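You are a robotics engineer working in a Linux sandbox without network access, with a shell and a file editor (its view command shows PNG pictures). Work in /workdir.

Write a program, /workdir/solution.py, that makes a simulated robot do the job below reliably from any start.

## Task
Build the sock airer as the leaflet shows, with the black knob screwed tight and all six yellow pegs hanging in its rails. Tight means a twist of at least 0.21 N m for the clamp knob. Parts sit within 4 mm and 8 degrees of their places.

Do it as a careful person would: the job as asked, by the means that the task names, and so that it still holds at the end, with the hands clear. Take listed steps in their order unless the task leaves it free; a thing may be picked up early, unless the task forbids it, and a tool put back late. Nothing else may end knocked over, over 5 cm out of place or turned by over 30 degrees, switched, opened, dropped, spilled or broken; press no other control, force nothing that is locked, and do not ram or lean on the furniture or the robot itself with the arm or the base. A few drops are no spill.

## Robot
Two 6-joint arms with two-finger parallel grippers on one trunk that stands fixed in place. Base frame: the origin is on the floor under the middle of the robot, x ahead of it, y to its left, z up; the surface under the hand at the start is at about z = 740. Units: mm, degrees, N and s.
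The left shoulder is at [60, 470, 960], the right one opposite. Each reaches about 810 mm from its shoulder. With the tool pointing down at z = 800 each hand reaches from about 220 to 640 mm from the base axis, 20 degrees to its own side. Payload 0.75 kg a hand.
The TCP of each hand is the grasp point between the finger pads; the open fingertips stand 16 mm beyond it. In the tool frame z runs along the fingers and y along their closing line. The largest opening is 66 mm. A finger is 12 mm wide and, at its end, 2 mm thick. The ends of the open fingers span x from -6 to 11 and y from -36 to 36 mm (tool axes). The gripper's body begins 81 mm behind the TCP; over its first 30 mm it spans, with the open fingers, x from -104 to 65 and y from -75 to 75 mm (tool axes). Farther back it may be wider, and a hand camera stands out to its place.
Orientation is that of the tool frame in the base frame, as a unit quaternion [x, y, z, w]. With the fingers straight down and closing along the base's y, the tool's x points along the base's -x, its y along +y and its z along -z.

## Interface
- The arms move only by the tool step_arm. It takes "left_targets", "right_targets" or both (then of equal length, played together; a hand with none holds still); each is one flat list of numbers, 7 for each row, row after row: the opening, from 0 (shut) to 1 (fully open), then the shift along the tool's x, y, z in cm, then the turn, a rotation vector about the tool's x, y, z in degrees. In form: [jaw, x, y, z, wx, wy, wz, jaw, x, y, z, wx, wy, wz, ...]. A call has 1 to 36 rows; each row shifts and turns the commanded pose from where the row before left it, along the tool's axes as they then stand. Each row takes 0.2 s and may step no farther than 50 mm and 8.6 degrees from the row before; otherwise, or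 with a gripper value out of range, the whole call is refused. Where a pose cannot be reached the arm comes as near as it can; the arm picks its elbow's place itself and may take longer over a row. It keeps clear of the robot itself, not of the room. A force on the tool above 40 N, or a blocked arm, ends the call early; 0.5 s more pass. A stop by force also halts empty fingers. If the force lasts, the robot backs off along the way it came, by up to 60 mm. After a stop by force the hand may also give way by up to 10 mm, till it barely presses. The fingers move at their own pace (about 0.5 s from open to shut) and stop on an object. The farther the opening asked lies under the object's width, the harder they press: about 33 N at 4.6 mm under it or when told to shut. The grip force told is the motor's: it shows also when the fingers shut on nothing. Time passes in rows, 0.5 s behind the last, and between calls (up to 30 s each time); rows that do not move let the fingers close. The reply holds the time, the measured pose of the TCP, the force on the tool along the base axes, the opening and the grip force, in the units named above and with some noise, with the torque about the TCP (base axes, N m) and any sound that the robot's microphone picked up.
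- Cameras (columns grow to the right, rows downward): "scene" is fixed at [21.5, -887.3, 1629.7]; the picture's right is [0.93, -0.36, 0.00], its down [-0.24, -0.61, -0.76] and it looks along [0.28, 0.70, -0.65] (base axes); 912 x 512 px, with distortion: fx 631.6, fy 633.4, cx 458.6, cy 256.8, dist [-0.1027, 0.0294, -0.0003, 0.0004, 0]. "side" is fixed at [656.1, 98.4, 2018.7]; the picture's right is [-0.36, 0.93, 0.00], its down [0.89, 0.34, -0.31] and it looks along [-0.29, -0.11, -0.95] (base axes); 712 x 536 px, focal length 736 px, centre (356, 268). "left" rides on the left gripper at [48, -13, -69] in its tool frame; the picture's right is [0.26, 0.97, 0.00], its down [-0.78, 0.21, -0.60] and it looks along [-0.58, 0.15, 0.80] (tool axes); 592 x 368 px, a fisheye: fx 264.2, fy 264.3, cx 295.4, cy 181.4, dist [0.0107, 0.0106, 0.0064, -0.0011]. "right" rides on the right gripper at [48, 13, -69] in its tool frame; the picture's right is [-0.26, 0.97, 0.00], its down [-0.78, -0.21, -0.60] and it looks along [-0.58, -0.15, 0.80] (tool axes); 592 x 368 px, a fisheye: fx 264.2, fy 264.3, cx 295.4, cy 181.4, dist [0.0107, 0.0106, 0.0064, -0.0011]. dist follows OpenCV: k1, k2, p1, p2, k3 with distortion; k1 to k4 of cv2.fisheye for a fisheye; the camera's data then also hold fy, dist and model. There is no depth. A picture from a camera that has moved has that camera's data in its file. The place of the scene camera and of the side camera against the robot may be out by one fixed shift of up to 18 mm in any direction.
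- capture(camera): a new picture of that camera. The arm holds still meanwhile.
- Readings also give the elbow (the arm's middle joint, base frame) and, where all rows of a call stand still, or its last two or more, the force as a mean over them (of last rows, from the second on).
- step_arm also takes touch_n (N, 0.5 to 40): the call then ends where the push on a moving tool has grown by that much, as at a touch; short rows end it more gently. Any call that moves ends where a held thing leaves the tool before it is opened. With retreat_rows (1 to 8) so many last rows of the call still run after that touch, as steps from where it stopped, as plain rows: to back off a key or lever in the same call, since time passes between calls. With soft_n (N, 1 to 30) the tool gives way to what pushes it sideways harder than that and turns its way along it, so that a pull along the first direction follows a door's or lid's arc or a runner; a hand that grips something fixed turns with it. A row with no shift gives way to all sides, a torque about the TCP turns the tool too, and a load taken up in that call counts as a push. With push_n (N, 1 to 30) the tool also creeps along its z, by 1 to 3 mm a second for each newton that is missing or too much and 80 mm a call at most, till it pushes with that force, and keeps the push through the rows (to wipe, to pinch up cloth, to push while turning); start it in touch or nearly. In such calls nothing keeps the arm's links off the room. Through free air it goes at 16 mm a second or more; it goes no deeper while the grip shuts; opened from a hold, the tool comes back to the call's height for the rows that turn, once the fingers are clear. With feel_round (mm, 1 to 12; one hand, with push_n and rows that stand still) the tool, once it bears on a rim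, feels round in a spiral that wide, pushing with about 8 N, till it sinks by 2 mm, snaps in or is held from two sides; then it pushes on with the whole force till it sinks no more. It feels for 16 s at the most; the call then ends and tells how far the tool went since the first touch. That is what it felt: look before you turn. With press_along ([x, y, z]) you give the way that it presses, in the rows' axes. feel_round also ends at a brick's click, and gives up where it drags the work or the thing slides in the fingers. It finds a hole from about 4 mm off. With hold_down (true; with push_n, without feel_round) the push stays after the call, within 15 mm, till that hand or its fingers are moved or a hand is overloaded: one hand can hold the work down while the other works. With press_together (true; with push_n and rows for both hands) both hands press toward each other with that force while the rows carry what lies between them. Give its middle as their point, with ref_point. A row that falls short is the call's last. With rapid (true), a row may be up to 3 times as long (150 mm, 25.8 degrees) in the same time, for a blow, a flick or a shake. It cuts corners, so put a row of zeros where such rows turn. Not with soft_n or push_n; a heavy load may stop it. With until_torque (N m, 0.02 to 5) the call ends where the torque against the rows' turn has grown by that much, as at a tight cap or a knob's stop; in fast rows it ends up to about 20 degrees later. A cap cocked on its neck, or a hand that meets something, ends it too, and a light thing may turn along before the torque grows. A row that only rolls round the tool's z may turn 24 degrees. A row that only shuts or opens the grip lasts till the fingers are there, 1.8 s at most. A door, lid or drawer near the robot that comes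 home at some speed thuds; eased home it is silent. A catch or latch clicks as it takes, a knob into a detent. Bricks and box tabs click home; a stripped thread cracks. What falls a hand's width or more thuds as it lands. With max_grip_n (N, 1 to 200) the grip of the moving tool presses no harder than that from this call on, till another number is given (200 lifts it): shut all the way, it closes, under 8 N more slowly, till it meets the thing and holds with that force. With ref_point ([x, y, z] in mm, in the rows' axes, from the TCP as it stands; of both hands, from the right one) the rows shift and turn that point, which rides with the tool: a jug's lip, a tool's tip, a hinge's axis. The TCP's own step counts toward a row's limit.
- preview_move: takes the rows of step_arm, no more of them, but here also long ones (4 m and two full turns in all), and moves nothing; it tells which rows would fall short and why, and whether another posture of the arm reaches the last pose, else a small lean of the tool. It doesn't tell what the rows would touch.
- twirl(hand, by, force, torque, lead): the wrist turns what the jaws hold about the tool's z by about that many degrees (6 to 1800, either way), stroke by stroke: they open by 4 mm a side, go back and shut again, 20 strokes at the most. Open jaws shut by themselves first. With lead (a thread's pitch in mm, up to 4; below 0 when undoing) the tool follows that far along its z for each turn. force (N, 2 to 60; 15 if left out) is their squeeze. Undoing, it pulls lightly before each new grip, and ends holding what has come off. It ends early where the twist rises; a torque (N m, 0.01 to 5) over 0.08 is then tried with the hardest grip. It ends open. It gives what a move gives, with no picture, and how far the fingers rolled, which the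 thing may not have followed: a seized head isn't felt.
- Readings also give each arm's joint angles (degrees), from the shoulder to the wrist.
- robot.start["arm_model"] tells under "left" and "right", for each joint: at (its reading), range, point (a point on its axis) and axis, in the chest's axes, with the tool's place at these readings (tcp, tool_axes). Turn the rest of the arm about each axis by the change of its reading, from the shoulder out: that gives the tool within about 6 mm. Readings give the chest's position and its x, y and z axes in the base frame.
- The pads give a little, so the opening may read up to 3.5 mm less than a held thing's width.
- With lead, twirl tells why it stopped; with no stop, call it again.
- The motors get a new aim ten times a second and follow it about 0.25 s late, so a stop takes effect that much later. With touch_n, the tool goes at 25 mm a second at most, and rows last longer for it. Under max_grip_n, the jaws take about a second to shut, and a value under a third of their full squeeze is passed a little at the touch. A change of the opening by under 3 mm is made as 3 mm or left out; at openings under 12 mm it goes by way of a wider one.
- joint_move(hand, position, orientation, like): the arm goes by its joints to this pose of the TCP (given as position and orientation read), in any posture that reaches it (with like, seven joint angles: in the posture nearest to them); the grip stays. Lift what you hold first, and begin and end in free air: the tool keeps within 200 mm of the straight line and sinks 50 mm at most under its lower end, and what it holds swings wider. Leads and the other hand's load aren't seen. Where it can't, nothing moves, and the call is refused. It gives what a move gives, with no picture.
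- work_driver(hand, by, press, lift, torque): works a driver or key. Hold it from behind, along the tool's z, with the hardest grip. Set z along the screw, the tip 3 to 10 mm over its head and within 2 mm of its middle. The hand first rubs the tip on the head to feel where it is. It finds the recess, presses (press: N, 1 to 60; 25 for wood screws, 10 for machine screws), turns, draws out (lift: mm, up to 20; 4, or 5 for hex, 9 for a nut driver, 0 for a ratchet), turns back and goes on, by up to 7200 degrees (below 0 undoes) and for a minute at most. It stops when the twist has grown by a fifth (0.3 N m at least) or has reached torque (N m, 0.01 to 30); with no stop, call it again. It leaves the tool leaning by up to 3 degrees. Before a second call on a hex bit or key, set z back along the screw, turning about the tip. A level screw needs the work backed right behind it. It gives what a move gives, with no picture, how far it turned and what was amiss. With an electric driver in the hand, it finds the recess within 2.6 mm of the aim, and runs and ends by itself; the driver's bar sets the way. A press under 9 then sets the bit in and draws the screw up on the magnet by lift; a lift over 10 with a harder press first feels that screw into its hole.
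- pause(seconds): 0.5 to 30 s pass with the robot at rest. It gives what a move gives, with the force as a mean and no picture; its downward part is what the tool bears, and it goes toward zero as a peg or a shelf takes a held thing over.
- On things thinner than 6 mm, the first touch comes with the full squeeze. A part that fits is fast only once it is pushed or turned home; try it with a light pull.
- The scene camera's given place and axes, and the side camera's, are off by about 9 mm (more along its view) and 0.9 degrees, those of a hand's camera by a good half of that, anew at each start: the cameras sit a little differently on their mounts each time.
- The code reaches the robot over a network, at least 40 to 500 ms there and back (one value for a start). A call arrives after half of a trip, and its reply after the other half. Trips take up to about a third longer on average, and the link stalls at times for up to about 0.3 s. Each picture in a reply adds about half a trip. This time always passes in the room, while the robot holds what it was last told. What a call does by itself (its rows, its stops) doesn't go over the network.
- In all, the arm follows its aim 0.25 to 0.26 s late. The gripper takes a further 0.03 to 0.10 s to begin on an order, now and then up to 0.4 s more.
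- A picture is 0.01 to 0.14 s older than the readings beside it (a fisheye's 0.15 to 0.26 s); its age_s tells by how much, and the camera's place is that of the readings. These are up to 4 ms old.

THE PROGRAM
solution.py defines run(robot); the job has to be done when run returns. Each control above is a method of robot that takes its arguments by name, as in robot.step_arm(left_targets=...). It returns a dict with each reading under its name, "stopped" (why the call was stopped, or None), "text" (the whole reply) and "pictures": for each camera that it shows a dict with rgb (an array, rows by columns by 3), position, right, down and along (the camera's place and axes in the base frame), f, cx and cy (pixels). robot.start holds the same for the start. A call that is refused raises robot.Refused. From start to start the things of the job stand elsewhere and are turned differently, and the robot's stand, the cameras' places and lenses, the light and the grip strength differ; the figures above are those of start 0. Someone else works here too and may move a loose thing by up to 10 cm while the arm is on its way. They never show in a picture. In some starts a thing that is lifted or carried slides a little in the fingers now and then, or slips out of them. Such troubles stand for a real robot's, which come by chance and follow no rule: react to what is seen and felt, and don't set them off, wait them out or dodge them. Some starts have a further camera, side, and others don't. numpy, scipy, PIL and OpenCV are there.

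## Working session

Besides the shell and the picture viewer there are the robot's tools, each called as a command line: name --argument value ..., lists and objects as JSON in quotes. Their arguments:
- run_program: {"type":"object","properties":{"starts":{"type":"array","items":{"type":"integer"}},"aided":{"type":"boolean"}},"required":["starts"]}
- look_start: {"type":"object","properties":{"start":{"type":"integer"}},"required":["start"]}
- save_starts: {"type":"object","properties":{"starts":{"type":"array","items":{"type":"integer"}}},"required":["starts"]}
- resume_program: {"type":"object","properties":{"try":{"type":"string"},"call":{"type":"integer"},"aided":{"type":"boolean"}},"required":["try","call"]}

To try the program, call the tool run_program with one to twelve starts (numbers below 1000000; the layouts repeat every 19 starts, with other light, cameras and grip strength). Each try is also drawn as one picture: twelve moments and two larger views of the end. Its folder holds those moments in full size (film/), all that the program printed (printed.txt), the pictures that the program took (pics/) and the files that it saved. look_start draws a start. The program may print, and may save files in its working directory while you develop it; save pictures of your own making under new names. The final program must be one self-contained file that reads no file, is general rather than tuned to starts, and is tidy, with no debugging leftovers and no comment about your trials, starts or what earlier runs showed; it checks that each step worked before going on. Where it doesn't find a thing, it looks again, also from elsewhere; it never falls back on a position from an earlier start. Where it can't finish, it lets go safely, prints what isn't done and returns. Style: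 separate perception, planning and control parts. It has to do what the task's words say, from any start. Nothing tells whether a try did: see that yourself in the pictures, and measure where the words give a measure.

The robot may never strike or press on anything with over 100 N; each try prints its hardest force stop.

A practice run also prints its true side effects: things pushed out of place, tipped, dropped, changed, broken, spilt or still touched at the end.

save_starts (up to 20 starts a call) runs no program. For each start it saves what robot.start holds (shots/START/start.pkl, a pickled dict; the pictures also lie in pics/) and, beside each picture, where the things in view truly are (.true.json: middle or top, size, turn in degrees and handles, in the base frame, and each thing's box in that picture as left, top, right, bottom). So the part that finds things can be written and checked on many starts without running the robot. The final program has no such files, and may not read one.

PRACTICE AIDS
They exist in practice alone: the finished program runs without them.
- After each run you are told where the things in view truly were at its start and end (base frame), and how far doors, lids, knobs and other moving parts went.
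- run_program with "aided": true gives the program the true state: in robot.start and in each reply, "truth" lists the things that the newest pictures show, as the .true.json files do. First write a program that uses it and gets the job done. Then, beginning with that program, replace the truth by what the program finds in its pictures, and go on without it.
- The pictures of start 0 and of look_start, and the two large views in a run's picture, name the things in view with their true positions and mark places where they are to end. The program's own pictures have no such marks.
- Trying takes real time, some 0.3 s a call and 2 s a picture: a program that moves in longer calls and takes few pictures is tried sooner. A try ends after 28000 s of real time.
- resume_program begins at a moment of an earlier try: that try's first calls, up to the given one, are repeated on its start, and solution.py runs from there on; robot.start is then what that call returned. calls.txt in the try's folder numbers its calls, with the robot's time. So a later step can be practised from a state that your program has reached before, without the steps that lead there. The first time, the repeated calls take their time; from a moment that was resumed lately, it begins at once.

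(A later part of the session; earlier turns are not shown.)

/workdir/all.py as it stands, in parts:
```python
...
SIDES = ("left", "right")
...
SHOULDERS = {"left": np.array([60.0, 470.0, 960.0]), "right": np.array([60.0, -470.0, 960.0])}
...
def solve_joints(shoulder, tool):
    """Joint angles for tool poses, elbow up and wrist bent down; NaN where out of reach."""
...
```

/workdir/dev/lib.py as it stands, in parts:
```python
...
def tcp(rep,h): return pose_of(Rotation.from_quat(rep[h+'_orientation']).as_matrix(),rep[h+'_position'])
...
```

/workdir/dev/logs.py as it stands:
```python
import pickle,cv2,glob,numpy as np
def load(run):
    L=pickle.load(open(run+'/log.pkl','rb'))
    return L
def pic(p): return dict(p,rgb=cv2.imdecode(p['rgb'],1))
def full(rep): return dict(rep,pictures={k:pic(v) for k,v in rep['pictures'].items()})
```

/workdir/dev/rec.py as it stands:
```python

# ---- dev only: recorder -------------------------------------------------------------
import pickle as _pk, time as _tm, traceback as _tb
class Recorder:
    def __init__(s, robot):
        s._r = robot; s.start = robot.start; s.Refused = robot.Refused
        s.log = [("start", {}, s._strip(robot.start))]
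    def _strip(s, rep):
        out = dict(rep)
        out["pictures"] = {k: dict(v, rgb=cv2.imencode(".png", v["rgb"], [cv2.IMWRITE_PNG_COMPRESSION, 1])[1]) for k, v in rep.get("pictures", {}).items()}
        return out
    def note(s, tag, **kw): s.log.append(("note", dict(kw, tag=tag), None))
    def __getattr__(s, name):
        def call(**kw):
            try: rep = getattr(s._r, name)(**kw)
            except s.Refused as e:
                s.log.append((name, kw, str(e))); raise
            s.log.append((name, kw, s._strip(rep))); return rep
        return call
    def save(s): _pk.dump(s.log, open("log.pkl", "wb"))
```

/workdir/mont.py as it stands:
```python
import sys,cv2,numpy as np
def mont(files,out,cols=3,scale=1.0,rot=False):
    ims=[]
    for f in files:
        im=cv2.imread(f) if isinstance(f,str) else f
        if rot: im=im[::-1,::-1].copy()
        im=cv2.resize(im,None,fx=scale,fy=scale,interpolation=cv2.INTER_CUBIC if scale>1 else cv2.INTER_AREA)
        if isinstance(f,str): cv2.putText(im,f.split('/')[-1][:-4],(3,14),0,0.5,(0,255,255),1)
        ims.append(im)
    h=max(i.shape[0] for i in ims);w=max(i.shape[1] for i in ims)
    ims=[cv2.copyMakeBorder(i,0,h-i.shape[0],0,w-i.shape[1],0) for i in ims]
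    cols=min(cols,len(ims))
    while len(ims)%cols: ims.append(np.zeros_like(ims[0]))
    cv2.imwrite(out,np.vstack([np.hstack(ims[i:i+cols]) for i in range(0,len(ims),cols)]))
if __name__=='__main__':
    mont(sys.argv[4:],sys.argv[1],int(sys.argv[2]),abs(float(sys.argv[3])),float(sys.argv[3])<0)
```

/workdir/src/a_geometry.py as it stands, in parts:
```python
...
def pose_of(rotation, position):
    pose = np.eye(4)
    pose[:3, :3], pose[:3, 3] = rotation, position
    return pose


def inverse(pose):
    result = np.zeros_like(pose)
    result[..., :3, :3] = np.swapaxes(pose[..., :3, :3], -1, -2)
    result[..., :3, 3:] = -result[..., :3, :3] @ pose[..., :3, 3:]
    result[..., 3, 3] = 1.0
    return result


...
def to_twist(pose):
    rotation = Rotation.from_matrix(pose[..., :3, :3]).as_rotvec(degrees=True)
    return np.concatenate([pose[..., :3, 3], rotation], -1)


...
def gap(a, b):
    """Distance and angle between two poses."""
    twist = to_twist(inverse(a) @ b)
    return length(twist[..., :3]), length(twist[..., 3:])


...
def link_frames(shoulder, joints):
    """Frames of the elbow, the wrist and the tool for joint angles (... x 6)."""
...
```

```bash
cd /workdir && head -c 3500 runs/008_start2/printed.txt
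```

```text
/workdir/runs/008_start2 True ['.link', 'solution.py', 'printed.txt']
time: 55.1
left_position: [302.5, 492.1, 1079.9]
left_orientation: [-0.041, 0.998, -0.008, 0.04]
left_ft_force: [3.3, 1.0, -0.2]
left_torque: [-0.02, 0.03, -0.01]
left_width: 65.5
left_grip_force: 0.0
left_joint angles: [-6.2, -24.7, 0.0, 110.6, 1.2, 89.7, -1.4]
left_elbow: [-10.8, 461.8, 1257.0]
right_position: [306.9, -490.4, 1082.0]
right_orientation: [0.042, 0.998, 0.006, 0.043]
right_ft_force: [6.8, 0.0, 3.4]
right_torque: [-0.08, -0.23, -0.03]
right_width: 65.5
right_grip_force: 0.0
right_joint angles: [-5.5, -24.1, 0.0, 109.8, 0.9, 89.4, -0.7]
right_elbow: [-8.1, -463.8, 1258.2]
right joints allow a turn about the tool's z of: [170.0, -170.0]
chest position: [0.0, 0.1, 960.1]
chest axes: [[1.0, 0.0, 0.0], [0.0, 1.0, 0.0], [0.0, 0.0, 1.0]]
PREV every row is in reach ['stopped', 'text', 'every row is in reach', 'pictures']
[ 42.4   2.  124.4  -0.   53.6  42.4]
   56.9 [ 290.9 -260.7  881.2] [ 42.13   1.75 124.44   0.12  53.57  42.18] F [2.1, 0.9, 4.4] w 65.5 0.1 [] None
   58.5 [ 290.5 -260.4  880.1] [ 42.23   1.96 124.43   0.11  53.53  42.28] F [0.9, 0.8, 3.9] w 65.5 0.1 [] None
   59.9 [ 290.4 -260.6  879.4] [ 42.16   2.06 124.47   0.2   53.48  42.16] F [-0.5, 0.1, 2.1] w 0.0 19.4 [] None
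PREV right hand would fall short: row 1 (row 1: joint 2 at its end (1 is at the shoulder); short by 629.0 mm and 0.0 degrees; no clear posture reaches the last pose from here)
PREV right hand would fall short: row 1 (row 1: the arm is stretched; short by 174.0 mm and 0.0 degrees; no clear posture reaches the last pose from here)
   61.3 [ 290.3 -260.6  791.5] [ 42.28  15.05 129.06   0.    35.89  42.39] F [1.3, 1.9, 3.2] w 0.0 19.2 [] None
   64.7 [ 290.8 -260.2  755.5] [ 42.27  21.56 129.26   0.    29.18  42.5 ] F [-1.2, -1.1, 7.9] w 0.0 20.0 ["stopped in row 14 (right hand): the force on the tool changed by as much as was asked; the commanded pose now lies on the row's line, as far along as the tool got"] stopped in row 14 (right hand): the force on the tool changed by as much as was asked; the commanded pose now lies on the row's line, as far along as the tool got
PREV right hand would fall short: row 1 (row 1: joint 2 at its end (1 is at the shoulder); short by 169.0 mm and 0.0 degrees; no clear posture reaches the last pose from here)
   66.4 [ 290.8 -260.2  755.5] [ 42.22  21.53 129.32   0.17  29.07  42.29] F [-0.9, 0.1, 4.5] w 0.0 19.3 [] None
   67.4 [ 290.7 -260.2  755.5] [ 42.23  21.53 129.33   0.17  29.06  42.31] F [0.5, 0.4, 3.2] w 0.0 19.1 [] None
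   68.7 [ 288.  -262.4  778.7] [ 42.24  17.28 129.3    0.22  34.24  42.28] F [1.4, 1.8, -6.7] w 0.0 19.6 [] None
PREV right hand would fall short: row 1 (row 1: joint 2 at its end (1 is at the shoulder); short by 165.0 mm and 0.0 degrees; no clear posture reaches the last pose from here)
   73.4 [ 291.8 -259.4  755.6] [ 42.29  21.47 129.41  -0.12  28.54  42.62] F [-1.8, -1.1, 8.0] w 0.0 19.7 [] None
PREV right hand would fall short: row 1 (row 1: joint 2 at its end (1 is at the shoulder); short by 169.0 mm and 0.0 degrees; no clear posture reaches the last pose from here)
   75.1 [ 291.7 -259.3  755.7] [ 42.27  21.48 129.35   0.05  28.68  42.46] F [-1.0, -0.9, 5.8] w 0.0 19.5 [] None
   75.8 [ 288.3 -262.3  755.7] [ 42.32  21.54 129.23  -0.09  30.2   42.63] F [2.0, 2.0, -5.9] w 0.0 19.4 [] None
   93.7 [ 291.3 -256.3  755.6] [ 42.74  21.97 128.34  -0.03  30.01  41.97] F [-12.1, -7.7, 16.4] w 0.0 19.8 ['the right tool went
```

```bash
cd /workdir && cat > dev/t10.py <<'EOF'
exec(open('/workdir/dev/lib.py').read())
rows=[]
for run in sorted(glob.glob('runs/007_*')):
    L=load(run);prev={};out={h:[] for h in SIDES}
    for n,k,r in L:
        if n=='step_arm': last=r
        if n=='note':
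            h=k['h'];m=solve_joints(SHOULDERS[h],tcp(last,h))
            if h in prev: out[h].append((np.sign(k['q']-prev[h])*(abs(k['q']-prev[h])>3),k['q']-m,k['q']))
            prev[h]=k['q']
    for h in SIDES:
        s,d,q=map(np.array,zip(*out[h]))
        print(run[9:],h[0],' | '.join(' '.join('%.2f~%.2f'%(d[s[:,j]==x,j].mean(),d[s[:,j]==x,j].std()) for x in(-1,1)) for j in range(6)))
        if run.endswith('t2'): print(np.c_[s[:,1:3],d[:,1:3],q[:,1:3]])
EOF
python dev/t10.py 2>/dev/null | head -44
```

```text
start1007 l -0.72~0.00 -0.20~0.21 | -1.09~0.63 0.58~0.05 | -0.72~0.21 0.19~0.33 | 0.68~0.37 0.84~0.21 | -0.25~0.00 0.15~0.04 | -0.55~0.14 -0.04~0.36
start1007 r 0.58~0.22 0.22~0.14 | -1.54~0.48 0.42~0.39 | -0.22~0.37 0.40~0.17 | -0.59~0.28 -0.45~0.39 | -0.41~0.13 0.29~0.14 | 0.03~0.33 0.20~0.11
start11 l -1.03~0.00 -0.17~0.23 | -1.55~0.71 0.39~0.02 | -0.50~0.31 0.78~0.43 | 0.68~0.28 0.71~0.14 | -0.58~0.00 0.31~0.19 | -0.74~0.26 0.02~0.15
start11 r 0.56~0.01 0.42~0.12 | -1.39~0.54 0.62~0.32 | -0.62~0.44 0.37~0.40 | -0.60~0.16 -0.42~0.32 | -0.76~0.00 0.34~0.10 | 0.18~0.38 0.44~0.04
start123456 l -0.48~0.00 -0.16~0.35 | -1.25~0.75 0.43~0.09 | -0.50~0.44 0.30~0.12 | 0.51~0.39 0.47~0.15 | -0.31~0.00 -0.22~0.07 | -0.41~0.45 0.06~0.29
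start123456 r 0.34~0.06 0.43~0.35 | -1.43~0.18 0.58~0.20 | -0.93~0.80 0.05~0.19 | -0.74~0.33 -0.59~0.34 | -0.30~0.14 0.99~0.08 | 0.21~0.48 0.36~0.12
start2 l -0.86~0.00 -0.22~0.30 | -1.26~0.75 0.44~0.19 | -0.43~0.48 0.20~0.44 | 0.66~0.38 0.63~0.13 | -0.00~0.00 -0.02~0.20 | -0.70~0.53 -0.23~0.29
[[  1.    -1.     0.63  -0.26  28.    62.  ]
 [  1.    -1.     0.24   0.07  41.    39.  ]
 [ -1.     1.    -2.32   0.81  36.    45.  ]
 [ -0.     0.    -2.2    0.75  35.    48.  ]
 [  0.    -0.    -1.98  -0.12  35.    46.  ]
 [ -1.     1.    -1.57  -0.22   7.    90.  ]
 [ -1.     1.    -0.37  -0.   -21.   122.  ]
 [ -1.    -1.    -0.77  -1.09 -25.   110.  ]]
start2 r 0.47~0.04 0.22~0.17 | -1.28~0.49 0.34~0.23 | -0.52~0.71 0.35~0.28 | -0.59~0.25 -0.33~0.51 | -0.51~0.06 0.18~0.40 | 0.11~0.50 0.20~0.10
[[  1.     1.     0.67   0.38 -21.   122.  ]
 [  1.    -1.     0.42  -1.51   7.    90.  ]
 [  1.    -1.     0.05  -0.15  35.    46.  ]
 [  0.     0.    -0.07   0.71  35.    48.  ]
 [  0.    -0.     0.17  -0.24  36.    45.  ]
 [  1.    -1.     0.24   0.1   41.    39.  ]
 [ -1.     1.    -1.97   0.79  28.    62.  ]
 [ -1.     1.    -1.     0.06   0.   100.  ]
 [ -1.     1.    -0.86   0.17 -25.   110.  ]]
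start3 l -0.08~0.00 -0.11~0.27 | -1.21~0.88 0.37~0.24 | -0.42~0.57 0.33~0.55 | 0.56~0.33 0.59~0.15 | -0.14~0.00 0.60~0.46 | -0.23~0.31 0.27~0.33
start3 r 0.35~0.28 0.20~0.12 | -1.32~0.39 0.33~0.33 | -0.23~0.66 0.25~0.15 | -0.32~0.23 -0.09~0.37 | -0.34~0.20 0.23~0.40 | 0.07~0.38 0.33~0.14
start39 l -0.48~0.00 -0.00~0.21 | -1.31~0.56 0.93~0.08 | -0.94~0.24 0.33~0.07 | 0.55~0.29 0.44~0.22 | -0.16~0.00 0.16~0.33 | -0.48~0.39 0.17~0.32
start39 r 0.47~0.03 0.27~0.27 | -1.40~0.40 0.61~0.36 | -0.68~0.69 0.47~0.15 | -0.52~0.26 -0.24~0.31 | -0.50~0.14 0.41~0.26 | 0.19~0.39 0.47~0.12
start4 l -1.39~0.00 -0.40~0.49 | -1.14~0.64 1.20~0.19 | -1.30~0.27 0.29~0.27 | 0.94~0.37 0.87~0.32 | 0.03~0.00 0.31~0.13 | -0.89~0.74 -0.37~0.36
start4 r 0.22~0.09 0.16~0.09 | -1.69~0.77 0.16~0.28 | -0.27~0.51 0.71~0.43 | -0.22~0.25 0.00~0.45 | -0.31~0.28 0.35~0.25 | -0.12~0.32 0.14~0.21
start5 l -1.22~0.00 -0.06~0.34 | -1.41~0.80 0.37~0.18 | -0.76~0.42 0.81~0.45 | 0.39~0.30 0.39~0.11 | -1.07~0.00 -0.19~0.05 | -0.61~0.45 0.04~0.28
start5 r 0.56~0.08 0.25~0.21 | -1.27~0.54 0.48~0.29 | -0.64~0.73 0.36~0.51 | -0.61~0.25 -0.37~0.36 | -0.19~0.27 0.47~0.00 | 0.12~0.44 0.35~0.26
start6 l -0.59~0.00 -0.11~0.39 | -1.13~0.75 0.64~0.14 | -0.69~0.39 0.33~0.20 | 0.64~0.38 0.54~0.24 | -0.62~0.00 -0.11~0.11 | -0.32~0.43 0.20~0.23
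start6 r 0.62~0.43 0.32~0.20 | -1.40~0.52 0.36~0.28 | -0.06~0.34 0.35~0.24 | -0.58~0.21 -0.14~0.39 | -0.56~0.08 0.20~0.34 | 0.23~0.54 0.41~0.13
start7 l 0.02~0.00 -0.21~0.26 | -1.20~0.89 0.25~0.26 | -0.12~0.49 0.27~0.48 | 0.65~0.23 0.65~0.29 | 0.17~0.00 -0.33~0.22 | -0.46~0.36 -0.10~0.24
start7 r 0.46~0.21 0.24~0.08 | -1.00~0.62 0.19~0.35 | 0.00~0.53 0.17~0.32 | -0.55~0.16 -0.46~0.46 | -0.38~0.14 -0.27~0.39 | 0.05~0.45 0.32~0.16
start8 l -0.32~0.00 0.09~0.29 | -1.11~0.67 0.28~0.27 | -0.46~0.67 0.43~0.11 | 0.30~0.40 0.11~0.30 | -0.35~0.00 -0.12~0.21 | -0.45~0.47 0.25~0.27
start8 r 0.73~0.27 0.32~0.19 | -1.10~0.42 0.36~0.35 | -0.34~0.48 0.16~0.10 | -0.69~0.39 -0.45~0.48 | -0.06~0.00 0.10~0.43 | 0.12~0.49 0.25~0.08
start9 l -0.66~0.00 -0.09~0.21 | -1.36~0.60 0.02~0.38 | 0.08~0.91 0.48~0.10 | 0.68~0.28 0.63~0.20 | -0.34~0.00 -0.41~0.67 | -0.57~0.46 -0.14~0.11
start9 r 0.39~0.15 0.25~0.15 | -1.32~0.53 0.45~0.09 | -0.51~0.24 0.58~0.30 | -0.46~0.24 -0.15~0.40 | -0.58~0.41 0.26~0.06 | -0.08~0.33 0.19~0.12
```

```bash
cd /workdir && cat > dev/ex9.py <<'EOF'
def tcp(rep,h): return pose_of(Rotation.from_quat(rep[h+'_orientation']).as_matrix(),rep[h+'_position'])
class A:
    def __init__(s,r,h):
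        s.r=r;s.h=h;s.aim=tcp(r.start,h);s.q=solve_joints(SHOULDERS[h],s.aim);s.jaw=1.
        r.joint_move(hand=h,position=s.aim[:3,3].tolist(),orientation=Rotation.from_matrix(s.aim[:3,:3]).as_quat().tolist())
    def rows(s,qs,**kw):
        Ts=link_frames(SHOULDERS[s.h],np.array(qs))[2];tw=to_twist(inverse(np.concatenate([s.aim[None],Ts[:-1]]))@Ts);tw[:,:3]/=10
        s.rep=s.r.step_arm(**{s.h+'_targets':np.c_[np.full(len(tw),s.jaw),tw].ravel().tolist()},**kw);s.aim=Ts[-1];s.q=np.array(qs[-1],float)
        s.m=solve_joints(SHOULDERS[s.h],tcp(s.rep,s.h))
        s.r.note('aim',h=s.h,q=s.q.copy(),qs=np.array(qs))
        if s.rep['stopped']: print(s.rep['stopped'])
    def go(s,q,hold=1,**kw):
        for n in range(1,80):
            qs=np.linspace(s.q,q,n+1);T=link_frames(SHOULDERS[s.h],qs)[2];d,a=gap(T[:-1],T[1:])
            if d.max()<40 and a.max()<8.3: break
        qs=list(qs[1:])+[qs[-1]]*hold
        for i in range(0,len(qs),36): s.rows(qs[i:i+36],**kw)
def run(robot):
    np.set_printoptions(suppress=True,linewidth=200,precision=2)
    r=Recorder(robot);h='right';rng=np.random.default_rng(0)
    try:
        a=A(r,h)
        for q0 in ([0,-10,115,0,75,0],[20,10,85,10,80,40],[50,25,55,-15,70,100],[55,36,35,5,85,-20]):
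            q0=np.array(q0,float);a.go(q0)
            for s in (1,-1,1,-1):
                a.go(q0-s*3,hold=0);m0=a.m
                a.rows(np.linspace(a.q,q0+s*2,7)[1:]);d0=a.q-a.m
                a.rows([a.q]);d1=a.q-a.m
                r.pause(seconds=3);a.rows([a.q]);d2=a.q-a.m
                print(q0[1],s,d0,d1,d2)
        q0=np.array([55,28,55,5,80,40.]);a.go(q0);r.capture(camera=h)
        lag=np.array([[-.25,-2,-.6,-.25,-.25,-.25],[.25,.6,.4,.25,.25,.25]])
        for k in range(8):
            goal=q0+rng.normal(size=6)*[.2,.3,.3,.3,.3,.3]
            for it in range(3):
                e=goal-a.m;up=e>0;go=np.abs(e)>[.02,.03,.04,.06,.06,.1]
                peak=goal+np.where(go,lag[up*1,range(6)],lag.mean(0));rest=goal+lag.mean(0)
                a.rows([peak,peak,peak,rest])
                for j in np.nonzero(go)[0]: lag[int(up[j]),j]+=.8*(goal-a.m)[j]
                print(k,it,e,'->',goal-a.m,'mm',(link_frames(SHOULDERS[h],goal)[2]-link_frames(SHOULDERS[h],a.m)[2])[:3,3])
            r.capture(camera=h)
        print(lag)
    finally: r.save()
EOF
cat src/a_geometry.py dev/rec.py dev/ex9.py > solution.py
```

```text
(no output)
```

resume_program --try "007_start2" --call 35

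```text
start 2: the program ran to its end; ended at 231 s after 119 calls; force stops 0; side effects: none; picture: runs/009_start2/film.png
truly, at the start (base frame, mm): airer base middle [467.0, 68.0, 765.0], turned 174.0 degrees; airer post middle [465.0, -212.0, 847.0], turned -110.0 degrees; square hub middle [454.0, -61.0, 746.0], turned 78.0 degrees; white rail middle [453.0, 297.0, 749.0], turned 35.0 degrees; red rail middle [440.0, 180.0, 749.0], turned 1.0 degrees; sock peg middle [525.0, -128.0, 773.0], turned 135.0 degrees; sock peg middle [284.0, -161.0, 773.0], turned -93.0 degrees; sock peg middle [379.0, -248.0, 773.0], turned -54.0 degrees; sock peg middle [287.0, -102.0, 773.0], turned 61.0 degrees; sock peg middle [495.0, -342.0, 773.0], turned 6.0 degrees; sock peg middle [552.0, -44.0, 773.0], turned 7.0 degrees; round clamp disc middle [329.0, 118.0, 745.0], turned 78.0 degrees; clamp knob middle [343.0, 0.0, 751.0], turned -156.0 degrees; peg block middle [355.0, -145.0, 758.0], turned -90.0 degrees; roller cover middle [410.0, -365.0, 793.0], turned 90.0 degrees; post block middle [465.0, -212.0, 760.0], turned -110.0 degrees
truly, at the end (base frame, mm): airer base middle [467.0, 68.0, 765.0], turned 174.0 degrees; airer post middle [465.0, -212.0, 847.0], turned -110.0 degrees; square hub middle [454.0, -61.0, 746.0], turned 78.0 degrees; white rail middle [453.0, 297.0, 749.0], turned 35.0 degrees; red rail middle [440.0, 180.0, 749.0], turned 1.0 degrees; sock peg middle [525.0, -128.0, 773.0], turned 135.0 degrees; sock peg middle [284.0, -161.0, 773.0], turned -93.0 degrees; sock peg middle [379.0, -248.0, 773.0], turned -54.0 degrees; sock peg middle [287.0, -102.0, 773.0], turned 61.0 degrees; sock peg middle [495.0, -342.0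, 773.0], turned 6.0 degrees; sock peg middle [552.0, -44.0, 773.0], turned 7.0 degrees; round clamp disc middle [329.0, 118.0, 745.0], turned 78.0 degrees; clamp knob middle [343.0, 0.0, 751.0], turned -156.0 degrees; peg block middle [355.0, -145.0, 758.0], turned -90.0 degrees; post block middle [465.0, -212.0, 760.0], turned -110.0 degrees; leaflet middle [691.0, 173.0, 873.0], turned -90.0 degrees
truly, parts that move: light switch rocker turns from -7 (shut) to 7 (open) degrees: 7 at the start, 7 to 7 on the way, 7 at the end
1 [-0.07 -0.4  -0.77 -0.09  0.21 -0.02] -> [-0.   -0.09 -0.77  0.17  0.13 -0.1 ] mm [0.42 1.6  5.62]
0 2 [-0.   -0.09 -0.77  0.17  0.13 -0.1 ] -> [ 0.02 -0.13  0.29  0.05 -0.07 -0.11] mm [-0.68 -0.4  -0.48]
1 0 [ 0.25  0.2  -0.11 -0.36 -0.1  -0.21] -> [ 0.11 -1.05  0.67 -0.14 -0.65  0.33] mm [-1.07 -0.61  6.52]
1 1 [ 0.11 -1.05  0.67 -0.14 -0.65  0.33] -> [-0.21 -0.11  0.26  0.11  0.23 -0.08] mm [ 0.43 -2.21 -0.78]
1 2 [-0.21 -0.11  0.26  0.11  0.23 -0.08] -> [ 0.11 -0.11 -0.08 -0.14 -0.09  0.  ] mm [-0.27  0.59  1.62]
2 0 [-0.62 -0.46 -0.24  0.02 -0.06 -0.11] -> [-0.1   0.02 -0.1  -0.03 -0.07 -0.08] mm [ 1.21 -0.18  0.42]
2 1 [-0.1   0.02 -0.1  -0.03 -0.07 -0.08] -> [ 0.06 -0.01 -0.03  0.03 -0.18 -0.15] mm [-0.19  0.92  0.52]
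2 2 [ 0.06 -0.01 -0.03  0.03 -0.18 -0.15] -> [-0.09  0.04 -0.02 -0.11  0.1  -0.05] mm [ 0.91 -0.88 -0.38]
3 0 [0.46 0.42 0.31 0.51 0.06 0.15] -> [-0.14 -0.32  0.38  0.01 -0.59 -0.1 ] mm [ 1.42 -0.35  1.32]
3 1 [-0.14 -0.32  0.38  0.01 -0.59 -0.1 ] -> [ 0.2  -0.28  0.01 -0.05  0.35  0.18] mm [-2.38 -0.35  2.22]
3 2 [ 0.2  -0.28  0.01 -0.05  0.35  0.18] -> [ 0.04 -0.26  0.48 -0.01 -0.13  0.09] mm [-0.98 -0.85 -0.38]
4 0 [ 0.14 -0.55  0.3  -0.69 -0.07  0.05] -> [ 0.12  0.1   0.12 -0.1  -0.13  0.01] mm [-0.51  0.65 -1.56]
4 1 [ 0.12  0.1   0.12 -0.1  -0.13  0.01] -> [-0.09  0.    0.15  0.18 -0.15 -0.09] mm [ 0.29 -0.05 -0.76]
4 2 [-0.09  0.    0.15  0.18 -0.15 -0.09] -> [ 0.04  0.01  0.3  -0.23 -0.05 -0.06] mm [-0.01 -0.75 -1.96]
5 0 [-0.34 -0.08  0.48  0.21  0.15 -0.02] -> [-0.15  0.2  -0.35  0.07  0.11 -0.05] mm [1.48 0.05 0.14]
5 1 [-0.15  0.2  -0.35  0.07  0.11 -0.05] -> [ 0.03  0.13  0.14  0.05 -0.15 -0.01] mm [-0.22  0.55 -1.96]
5 2 [ 0.03  0.13  0.14  0.05 -0.15 -0.01] -> [ 0.04  0.11 -0.42 -0.13  0.27  0.04] mm [0.28 0.25 1.24]
6 0 [ 0.11  0.13 -0.14  0.16 -0.17  0.39] -> [ 0.08 -0.21  0.12 -0.01 -0.14 -0.1 ] mm [-0.74  0.27  1.39]
6 1 [ 0.08 -0.21  0.12 -0.01 -0.14 -0.1 ] -> [-0.01  0.04 -0.06  0.11  0.21 -0.17] mm [-0.54 -0.23 -0.21]
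6 2 [-0.01  0.04 -0.06  0.11  0.21 -0.17] -> [-0.04  0.12 -0.22  0.03  0.22 -0.19] mm [ 0.26 -0.13 -0.01]
7 0 [ 0.36  0.39 -0.38 -0.51  1.04 -0.06] -> [-0.04  0.12  0.26  0.05 -0.41  0.01] mm [ 0.65  0.58 -2.34]
7 1 [-0.04  0.12  0.26  0.05 -0.41  0.01] -> [-0.02 -0.29 -0.   -0.04  0.18  0.08] mm [-0.25 -1.02  2.56]
7 2 [-0.02 -0.29 -0.   -0.04  0.18  0.08] -> [-0.04 -0.13  0.24 -0.    0.11 -0.08] mm [-0.35 -1.22 -0.34]
[[-0.21 -2.92 -0.31 -0.03 -0.1  -0.09]
 [ 0.1  -0.5   0.04  0.04 -0.43  0.1 ]]
```

```bash
cd /workdir && head -17 runs/009_start2/printed.txt
```

```text
-10.0 1 [-0.27  0.05  0.11  0.34  0.39 -0.27] [-0.21 -0.04  0.07  0.22  0.3  -0.18] [-0.25 -0.1  -0.06  0.21  0.27 -0.21]
-10.0 -1 [-0.17 -1.61 -0.77 -0.21 -0.35  0.06] [-0.12 -1.49 -0.77 -0.23 -0.24  0.1 ] [-0.19 -1.49 -0.44 -0.11 -0.33 -0.1 ]
-10.0 1 [0.32 0.07 0.15 0.4  0.32 0.3 ] [0.36 0.04 0.12 0.28 0.27 0.37] [ 0.29 -0.01 -0.09  0.28  0.3   0.43]
-10.0 -1 [-0.11 -1.75 -0.72 -0.21 -0.49  0.11] [ 0.06 -1.62 -0.67 -0.23 -0.2   0.18] [ 0.01 -1.45 -0.6  -0.12 -0.09 -0.02]
10.0 1 [0.22 0.01 0.01 0.16 0.39 0.34] [ 0.04 -0.11 -0.11  0.15 -0.    0.03] [ 0.   -0.19 -0.11  0.19 -0.08  0.11]
10.0 -1 [-0.23 -2.29 -0.79 -0.17 -0.44 -0.18] [-0.18 -2.34 -0.55 -0.12 -0.53 -0.16] [-0.16 -2.18 -0.41 -0.17 -0.42 -0.04]
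10.0 1 [ 0.22 -0.32  0.37  0.11  0.28  0.11] [ 0.17 -0.32  0.24  0.14  0.27  0.07] [ 0.1  -0.36 -0.02  0.11  0.32  0.04]
10.0 -1 [-0.05 -2.06 -1.26 -0.15 -0.13  0.04] [ 0.03 -2.   -1.18 -0.06 -0.08  0.21] [ 0.07 -1.85 -1.02  0.01 -0.01  0.09]
25.0 1 [ 0.09 -0.44  0.44  0.15  0.09  0.18] [ 0.1  -0.54  0.45 -0.16 -0.12  0.28] [ 0.06 -0.56  0.18 -0.07 -0.07  0.19]
25.0 -1 [ 0.03 -2.48 -0.62 -0.28 -0.59 -0.02] [-0.04 -2.46 -0.4  -0.09 -0.55 -0.12] [ 0.02 -2.35 -0.13 -0.17 -0.68 -0.14]
25.0 1 [ 0.1  -0.6   0.94  0.27 -0.41  0.38] [-0.03 -0.65  0.82  0.15 -0.58  0.2 ] [-0.02 -0.69  0.44 -0.02 -0.46  0.22]
25.0 -1 [-0.16 -2.85 -0.53 -0.23 -0.5  -0.26] [-0.12 -2.68 -0.64 -0.23 -0.29 -0.14] [-0.1  -2.65 -0.23 -0.22 -0.44 -0.08]
36.0 1 [ 0.03 -0.43 -0.05  0.39  0.09  0.03] [ 0.05 -0.44 -0.42  0.27  0.15  0.06] [ 0.05 -0.57 -0.39  0.2   0.01  0.08]
36.0 -1 [-0.22 -3.19 -0.23  0.02 -0.41 -0.09] [-0.17 -3.38  0.44 -0.08 -0.75 -0.07] [-0.16 -3.24  0.65 -0.01 -0.76  0.02]
36.0 1 [ 0.2  -0.5   0.59  0.17 -0.3   0.12] [ 0.14 -0.53  0.55  0.26 -0.38  0.07] [ 0.13 -0.68  0.56  0.14 -0.54  0.05]
36.0 -1 [-0.13 -3.1   0.12 -0.35 -0.76 -0.06] [-0.14 -3.07  0.36 -0.3  -0.79 -0.  ] [-0.04 -2.88  0.39 -0.34 -0.64 -0.  ]
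0 0 [-0.05 -3.1   1.02  0.31 -0.72  0.06] -> [-0.07 -0.4  -0.77 -0.09  0.21 -0.02] mm [1.32 0.2  8.42]
```

```bash
cd /workdir && python - <<'EOF'
s=open('dev/ex9.py').read()
s=s[:s.index('def run')]
open('dev/exA.py','w').write(s)
EOF
cat > dev/ex10.py <<'EOF'
def jm(a,q):
    T=link_frames(SHOULDERS[a.h],q)[2];a.aim=T;a.q=np.array(q)
    a.rep=a.r.joint_move(hand=a.h,position=T[:3,3].tolist(),orientation=Rotation.from_matrix(T[:3,:3]).as_quat().tolist());a.m=solve_joints(SHOULDERS[a.h],tcp(a.rep,a.h))
def run(robot):
    np.set_printoptions(suppress=True,linewidth=200,precision=2)
    r=Recorder(robot);h='right';rng=np.random.default_rng(0)
    try:
        a=A(r,h)
        q0=np.array([55,22,62,5,80,40.]);a.go(q0-4)
        for mode in ('jm','rows'):
          for s,n,d in ((1,1,4),(1,10,.1),(-1,1,4),(-1,10,.1)):
            for i in range(n):
                q=a.q+s*d
                if mode=='jm': jm(a,q)
                else: a.rows([q,q])
                print(mode,s,a.rep['time'],a.q-a.m,a.rep['right_joint angles'])
    finally: r.save()
EOF
cat src/a_geometry.py dev/rec.py dev/exA.py dev/ex10.py > solution.py
```

```text
(no output)
```

resume_program --try "007_start2" --call 35

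```text
start 2: the program crashed; ended at 78 s after 25 calls; force stops 0; side effects: none; picture: runs/010_start2/film.png
truly, at the start (base frame, mm): airer base middle [467.0, 68.0, 765.0], turned 174.0 degrees; airer post middle [465.0, -212.0, 847.0], turned -110.0 degrees; square hub middle [454.0, -61.0, 746.0], turned 78.0 degrees; white rail middle [453.0, 297.0, 749.0], turned 35.0 degrees; red rail middle [440.0, 180.0, 749.0], turned 1.0 degrees; sock peg middle [525.0, -128.0, 773.0], turned 135.0 degrees; sock peg middle [284.0, -161.0, 773.0], turned -93.0 degrees; sock peg middle [379.0, -248.0, 773.0], turned -54.0 degrees; sock peg middle [287.0, -102.0, 773.0], turned 61.0 degrees; sock peg middle [495.0, -342.0, 773.0], turned 6.0 degrees; sock peg middle [552.0, -44.0, 773.0], turned 7.0 degrees; round clamp disc middle [329.0, 118.0, 745.0], turned 78.0 degrees; clamp knob middle [343.0, 0.0, 751.0], turned -156.0 degrees; peg block middle [355.0, -145.0, 758.0], turned -90.0 degrees; roller cover middle [410.0, -365.0, 793.0], turned 90.0 degrees; post block middle [465.0, -212.0, 760.0], turned -110.0 degrees
truly, at the end (base frame, mm): airer base middle [467.0, 68.0, 765.0], turned 174.0 degrees; airer post middle [465.0, -212.0, 847.0], turned -110.0 degrees; square hub middle [454.0, -61.0, 746.0], turned 78.0 degrees; white rail middle [453.0, 297.0, 749.0], turned 35.0 degrees; red rail middle [440.0, 180.0, 749.0], turned 1.0 degrees; sock peg middle [525.0, -128.0, 773.0], turned 135.0 degrees; sock peg middle [284.0, -161.0, 773.0], turned -93.0 degrees; sock peg middle [379.0, -248.0, 773.0], turned -54.0 degrees; sock peg middle [287.0, -102.0, 773.0], turned 61.0 degrees; sock peg middle [495.0, -342.0, 773.0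], turned 6.0 degrees; sock peg middle [552.0, -44.0, 773.0], turned 7.0 degrees; round clamp disc middle [329.0, 118.0, 745.0], turned 78.0 degrees; clamp knob middle [343.0, 0.0, 751.0], turned -156.0 degrees; peg block middle [355.0, -145.0, 758.0], turned -90.0 degrees; post block middle [465.0, -212.0, 760.0], turned -110.0 degrees; roller cover middle [410.0, -365.0, 793.0], turned 90.0 degrees
.18 -0.29 -0.16  0.25 -0.04  0.25] [55.3, 22.8, 0.0, 62.6, 5.2, 80.6, 40.3]
jm 1 65.3 [ 0.12 -0.23 -0.17  0.29 -0.    0.19] [55.5, 22.8, 0.0, 62.8, 5.3, 80.6, 40.4]
jm 1 66.2 [ 0.16 -0.19 -0.15  0.33  0.14  0.23] [55.5, 22.9, 0.0, 62.9, 5.5, 80.6, 40.5]
jm 1 66.9 [ 0.11 -0.09 -0.43  0.21  0.42  0.1 ] [55.7, 22.9, 0.0, 63.2, 5.6, 80.4, 40.6]
jm 1 67.8 [ 0.06 -0.27 -0.51  0.15  0.2  -0.06] [55.8, 23.3, 0.0, 63.2, 5.8, 80.9, 40.9]
jm 1 68.5 [ 0.17 -0.23 -0.34  0.16  0.21  0.04] [55.8, 23.3, 0.0, 63.2, 5.8, 80.9, 40.9]
jm -1 69.4 [-0.11 -2.57 -0.86 -0.38 -0.56 -0.3 ] [52.1, 21.5, 0.0, 59.9, 2.4, 77.5, 37.3]
jm -1 70.2 [-0.13 -2.39 -0.79 -0.14 -0.03 -0.18] [52.1, 21.3, 0.0, 59.6, 2.0, 77.0, 37.1]
jm -1 71.0 [-0.14 -2.51 -0.76 -0.16 -0.16 -0.32] [52.0, 21.3, 0.0, 59.6, 2.0, 77.0, 37.0]
jm -1 71.8 [-0.22 -2.47 -0.72 -0.03 -0.15 -0.41] [51.9, 21.3, 0.0, 59.2, 1.7, 77.1, 37.0]
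jm -1 72.6 [-0.02 -2.61 -0.52 -0.17 -0.41 -0.2 ] [51.6, 21.2, 0.0, 59.1, 1.7, 77.1, 36.8]
jm -1 73.4 [-0.15 -2.35 -0.54 -0.09  0.03 -0.43] [51.6, 20.8, 0.0, 59.1, 1.7, 76.5, 36.8]
jm -1 74.2 [-0.2  -2.42 -0.68 -0.13  0.02 -0.48] [51.5, 20.8, 0.0, 59.1, 1.7, 76.4, 36.7]
jm -1 74.9 [-0.16 -2.47 -0.7  -0.12 -0.21 -0.45] [51.4, 20.8, 0.0, 59.0, 1.5, 76.5, 36.6]
jm -1 75.7 [-0.16 -2.39 -0.79  0.11 -0.09 -0.33] [51.4, 20.6, 0.0, 58.9, 1.0, 76.4, 36.6]
jm -1 76.6 [-0.17 -2.44 -0.75  0.13 -0.18 -0.33] [51.3, 20.6, 0.0, 58.8, 1.0, 76.4, 36.4]
jm -1 77.4 [-0.07 -2.58 -0.5  -0.06 -0.44 -0.23] [51.1, 20.5, 0.0, 58.6, 1.0, 76.4, 36.2]
Traceback (most recent call last):
  File "solution.py", line 218, in run
    else: a.rows([q,q])
          ~~~~~~^^^^^^^
  File "solution.py", line 194, in rows
    s.rep=s.r.step_arm(**{s.h+'_targets':np.c_[np.full(len(tw),s.jaw),tw].ravel().tolist()},**kw);s.aim=Ts[-1];s.q=np.array(qs[-1],float)
          ~~~~~~~~~~~~^^^^^^^^^^^^^^^^^^^^^^^^^^^^^^^^^^^^^^^^^^^^^^^^^^^^^^^^^^^^^^^^^^^^^^^^^^^
  File "solution.py", line 181, in call
    try: rep = getattr(s._r, name)(**kw)
               ~~~~~~~~~~~~~~~~~~~^^^^^^
Refused: row 1 steps farther than a row can; nothing moved
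```

```bash
cd /workdir && cat > dev/ex10.py <<'EOF'
def run(robot):
    np.set_printoptions(suppress=True,linewidth=200,precision=2)
    r=Recorder(robot);h='right';rng=np.random.default_rng(0)
    try:
        a=A(r,h)
        q0=np.array([55,22,62,5,80,40.]);a.go(q0-4);a.go(q0)
        for j,d,n in ((0,.05,16),(4,.1,14),(1,.1,14),(0,.5,5),(5,2,4)):
            for i in range(n):
                q=a.q.copy();q[j]+=d
                a.rows([q,q])
    finally: r.save()
EOF
cat src/a_geometry.py dev/rec.py dev/exA.py dev/ex10.py > solution.py
cat > dev/t11.py <<'EOF'
exec(open('/workdir/dev/lib.py').read())
L=load(sys.argv[1]);q0=np.array([55,22,62,5,80,40.])
for n,k,r in L:
    if n=='step_arm': last=r
    if n=='note':
        h=k['h'];m=solve_joints(SHOULDERS[h],tcp(last,h));j=np.array(last[h+'_joint angles'])[[0,1,3,4,5,6]]
        print(k['q']-q0,m-q0,j-q0)
EOF
```

```text
(no output)
```

resume_program --try "007_start2" --call 35

```text
start 2: the program ran to its end; ended at 114 s after 56 calls; force stops 0; side effects: none; picture: runs/011_start2/film.png
truly, at the start (base frame, mm): airer base middle [467.0, 68.0, 765.0], turned 174.0 degrees; airer post middle [465.0, -212.0, 847.0], turned -110.0 degrees; square hub middle [454.0, -61.0, 746.0], turned 78.0 degrees; white rail middle [453.0, 297.0, 749.0], turned 35.0 degrees; red rail middle [440.0, 180.0, 749.0], turned 1.0 degrees; sock peg middle [525.0, -128.0, 773.0], turned 135.0 degrees; sock peg middle [284.0, -161.0, 773.0], turned -93.0 degrees; sock peg middle [379.0, -248.0, 773.0], turned -54.0 degrees; sock peg middle [287.0, -102.0, 773.0], turned 61.0 degrees; sock peg middle [495.0, -342.0, 773.0], turned 6.0 degrees; sock peg middle [552.0, -44.0, 773.0], turned 7.0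 degrees; round clamp disc middle [329.0, 118.0, 745.0], turned 78.0 degrees; clamp knob middle [343.0, 0.0, 751.0], turned -156.0 degrees; peg block middle [355.0, -145.0, 758.0], turned -90.0 degrees; roller cover middle [410.0, -365.0, 793.0], turned 90.0 degrees; post block middle [465.0, -212.0, 760.0], turned -110.0 degrees
truly, at the end (base frame, mm): airer base middle [467.0, 68.0, 765.0], turned 174.0 degrees; airer post middle [465.0, -212.0, 847.0], turned -110.0 degrees; square hub middle [454.0, -61.0, 746.0], turned 78.0 degrees; white rail middle [453.0, 297.0, 749.0], turned 35.0 degrees; red rail middle [440.0, 180.0, 749.0], turned 1.0 degrees; sock peg middle [525.0, -128.0, 773.0], turned 135.0 degrees; sock peg middle [284.0, -161.0, 773.0], turned -93.0 degrees; sock peg middle [379.0, -248.0, 773.0], turned -54.0 degrees; sock peg middle [287.0, -102.0, 773.0], turned 61.0 degrees; sock peg middle [495.0, -342.0, 773.0], turned 6.0 degrees; sock peg middle [552.0, -44.0, 773.0], turned 7.0 degrees; round clamp disc middle [329.0, 118.0, 745.0], turned 78.0 degrees; clamp knob middle [343.0, 0.0, 751.0], turned -156.0 degrees; peg block middle [355.0, -145.0, 758.0], turned -90.0 degrees; post block middle [465.0, -212.0, 760.0], turned -110.0 degrees; roller cover middle [410.0, -365.0, 793.0], turned 90.0 degrees
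```

```bash
cd /workdir && python dev/t11.py runs/011_start2
```

```text
[-4. -4. -4. -4. -4. -4.] [-4.02 -3.94 -2.88 -4.06 -3.73 -4.02] [-4.  -3.9 -3.  -4.  -3.6 -4.1]
[0. 0. 0. 0. 0. 0.] [-0.08  0.16 -0.02 -0.37 -0.04 -0.24] [-0.1  0.1  0.1 -0.3 -0.2 -0.3]
[0.05 0.   0.   0.   0.   0.  ] [-0.03  0.12  0.28 -0.46 -0.22 -0.2 ] [-0.1  0.1  0.3 -0.3 -0.2 -0.3]
[0.1 0.  0.  0.  0.  0. ] [-0.01  0.17  0.34 -0.3  -0.19 -0.18] [ 0.   0.2  0.4 -0.3 -0.2 -0.2]
[0.15 0.   0.   0.   0.   0.  ] [ 0.04  0.27  0.41 -0.22 -0.28 -0.15] [ 0.   0.3  0.4 -0.2 -0.2 -0.2]
[0.2 0.  0.  0.  0.  0. ] [ 0.09  0.32  0.38 -0.16 -0.21 -0.09] [ 0.1  0.3  0.4 -0.2 -0.2 -0.2]
[0.25 0.   0.   0.   0.   0.  ] [ 0.11  0.28  0.49 -0.16 -0.29 -0.07] [ 0.1  0.3  0.4 -0.2 -0.2 -0.2]
[0.3 0.  0.  0.  0.  0. ] [ 0.13  0.31  0.5  -0.24 -0.23 -0.05] [ 0.1  0.3  0.5 -0.1 -0.2 -0.1]
[0.35 0.   0.   0.   0.   0.  ] [ 0.23  0.28  0.57 -0.27 -0.29  0.04] [ 0.2  0.3  0.5 -0.1 -0.2  0. ]
[0.4 0.  0.  0.  0.  0. ] [ 0.22  0.33  0.53 -0.2  -0.23  0.16] [ 0.2  0.3  0.5 -0.1 -0.2  0. ]
[0.45 0.   0.   0.   0.   0.  ] [ 0.23  0.32  0.56 -0.18 -0.25  0.04] [ 0.2  0.4  0.5 -0.1 -0.2 -0.1]
[0.5 0.  0.  0.  0.  0. ] [ 0.24  0.32  0.58 -0.19 -0.26  0.06] [ 0.2  0.4  0.5 -0.1 -0.2 -0.1]
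[0.55 0.   0.   0.   0.   0.  ] [ 0.22  0.4   0.47 -0.08 -0.15 -0.08] [ 0.3  0.4  0.5 -0.1 -0.1 -0.1]
[0.6 0.  0.  0.  0.  0. ] [ 0.39  0.45  0.43 -0.19 -0.08 -0.02] [ 0.4  0.4  0.5 -0.1 -0.1 -0.1]
[0.65 0.   0.   0.   0.   0.  ] [ 0.51  0.38  0.56 -0.2  -0.16 -0.04] [ 0.5  0.4  0.5 -0.1 -0.1 -0.1]
[0.7 0.  0.  0.  0.  0. ] [ 0.52  0.38  0.57 -0.2  -0.17 -0.02] [ 0.5  0.4  0.5 -0.1 -0.1 -0.1]
[0.75 0.   0.   0.   0.   0.  ] [ 0.52  0.45  0.45 -0.12 -0.03 -0.01] [ 0.5  0.4  0.5 -0.1 -0.1 -0.1]
[0.8 0.  0.  0.  0.  0. ] [ 0.69  0.49  0.38 -0.23  0.06  0.05] [ 0.7  0.4  0.5 -0.1  0.1  0. ]
[0.8 0.  0.  0.  0.1 0. ] [ 0.71  0.49  0.4  -0.23  0.04  0.07] [ 0.7  0.5  0.4 -0.1  0.1  0. ]
[0.8 0.  0.  0.  0.2 0. ] [ 0.72  0.52  0.38 -0.24  0.03  0.08] [ 0.7  0.5  0.5 -0.1  0.   0. ]
[0.8 0.  0.  0.  0.3 0. ] [ 0.72  0.53  0.43 -0.22  0.31  0.09] [ 0.7  0.5  0.5 -0.1  0.2  0. ]
[0.8 0.  0.  0.  0.4 0. ] [ 0.73  0.51  0.47 -0.23  0.28  0.1 ] [ 0.7  0.5  0.5 -0.1  0.2  0. ]
[0.8 0.  0.  0.  0.5 0. ] [ 0.74  0.5   0.52 -0.23  0.25  0.11] [ 0.7  0.5  0.5 -0.1  0.2  0. ]
[0.8 0.  0.  0.  0.6 0. ] [ 0.77  0.48  0.58 -0.22  0.2   0.02] [ 0.7  0.5  0.5 -0.1  0.2  0. ]
[0.8 0.  0.  0.  0.7 0. ] [ 0.73  0.48  0.61 -0.13  0.26 -0.02] [ 0.7  0.5  0.6 -0.1  0.3  0. ]
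[0.8 0.  0.  0.  0.8 0. ] [ 0.73  0.45  0.72 -0.12  0.18 -0.02] [ 0.8  0.5  0.6 -0.1  0.3  0. ]
[0.8 0.  0.  0.  0.9 0. ] [ 0.74  0.47  0.69 -0.12  0.34 -0.01] [ 0.8  0.5  0.6 -0.1  0.4  0. ]
[0.8 0.  0.  0.  1.  0. ] [ 0.74  0.47  0.71 -0.12  0.32 -0.01] [ 0.8  0.5  0.6 -0.1  0.4  0. ]
[0.8 0.  0.  0.  1.1 0. ] [ 0.74  0.45  0.79 -0.11  0.43 -0.01] [ 0.8  0.5  0.6 -0.1  0.6  0. ]
[0.8 0.  0.  0.  1.2 0. ] [ 0.8   0.52  0.67 -0.19  0.72  0.07] [ 0.8  0.5  0.6 -0.1  0.7  0. ]
[0.8 0.  0.  0.  1.3 0. ] [ 0.81  0.5   0.71 -0.2   0.69  0.07] [ 0.8  0.5  0.6 -0.1  0.8  0. ]
[0.8 0.  0.  0.  1.4 0. ] [ 0.81  0.52  0.71 -0.2   0.85  0.1 ] [ 0.8  0.5  0.6 -0.1  0.9  0. ]
[0.8 0.1 0.  0.  1.4 0. ] [ 0.77  0.55  0.68 -0.1   0.93  0.06] [ 0.8  0.6  0.7 -0.1  0.9  0. ]
[0.8 0.2 0.  0.  1.4 0. ] [ 0.74  0.48  0.81 -0.09  0.87  0.02] [ 0.8  0.6  0.7 -0.1  1.   0. ]
[0.8 0.3 0.  0.  1.4 0. ] [ 0.8   0.53  0.85 -0.18  0.87  0.08] [ 0.8  0.6  0.8 -0.1  1.   0. ]
[0.8 0.4 0.  0.  1.4 0. ] [ 0.79  0.53  0.88 -0.17  0.84 -0.04] [ 0.8  0.6  0.8 -0.1  1.   0. ]
[0.8 0.5 0.  0.  1.4 0. ] [ 0.8   0.51  0.93 -0.17  0.81 -0.04] [ 0.8  0.6  0.8 -0.1  1.   0. ]
[0.8 0.6 0.  0.  1.4 0. ] [0.78 0.74 0.91 0.02 1.23 0.06] [0.8 0.8 0.7 0.1 1.4 0. ]
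[0.8 0.7 0.  0.  1.4 0. ] [0.78 0.77 0.86 0.02 1.25 0.06] [0.8 0.8 0.7 0.1 1.4 0. ]
[0.8 0.8 0.  0.  1.4 0. ] [0.77 0.94 0.67 0.02 1.45 0.08] [0.8 0.9 0.7 0.1 1.4 0. ]
[0.8 0.9 0.  0.  1.4 0. ] [0.82 0.9  0.72 0.01 1.42 0.13] [0.8 0.9 0.7 0.1 1.4 0. ]
[0.8 1.  0.  0.  1.4 0. ] [0.75 1.06 0.79 0.11 1.28 0.04] [0.8 1.1 0.7 0.1 1.4 0. ]
[0.8 1.1 0.  0.  1.4 0. ] [ 0.75  1.38  0.6   0.06  1.39 -0.07] [0.8 1.4 0.6 0.1 1.4 0. ]
[0.8 1.2 0.  0.  1.4 0. ] [ 0.75  1.38  0.6   0.06  1.39 -0.07] [0.8 1.4 0.6 0.1 1.4 0. ]
[0.8 1.3 0.  0.  1.4 0. ] [ 0.78  1.39  0.78  0.06  1.21 -0.07] [0.8 1.5 0.6 0.1 1.4 0. ]
[0.8 1.4 0.  0.  1.4 0. ] [ 0.77  1.41  0.78  0.06  1.2  -0.08] [0.8 1.5 0.6 0.1 1.4 0. ]
[1.3 1.4 0.  0.  1.4 0. ] [ 1.06  1.58  0.73  0.03  1.22 -0.02] [ 1.   1.6  0.6  0.1  1.4 -0.1]
[1.8 1.4 0.  0.  1.4 0. ] [ 1.5   1.71  0.48  0.16  1.47 -0.04] [ 1.6  1.7  0.5  0.1  1.5 -0.1]
[2.3 1.4 0.  0.  1.4 0. ] [ 2.04  1.71  0.47  0.02  1.55 -0.06] [ 2.   1.7  0.5  0.1  1.5 -0.1]
[2.8 1.4 0.  0.  1.4 0. ] [ 2.51  1.77  0.37  0.06  1.64 -0.06] [ 2.5  1.7  0.5  0.1  1.6 -0.1]
[3.3 1.4 0.  0.  1.4 0. ] [3.17 1.98 0.32 0.08 1.68 0.01] [3.2 1.9 0.4 0.1 1.6 0. ]
[3.3 1.4 0.  0.  1.4 2. ] [ 3.22  1.95  0.39 -0.02  1.49  1.57] [3.2 1.9 0.4 0.1 1.5 1.5]
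[3.3 1.4 0.  0.  1.4 4. ] [ 3.24  1.83  0.65 -0.02  1.16  3.79] [3.2 1.9 0.5 0.1 1.3 3.7]
[3.3 1.4 0.  0.  1.4 6. ] [3.22 1.94 0.51 0.21 1.3  5.62] [3.3 1.9 0.5 0.1 1.3 5.7]
[3.3 1.4 0.  0.  1.4 8. ] [ 3.3   1.96  0.47 -0.08  1.47  7.81] [3.3 1.9 0.5 0.  1.5 7.7]
```

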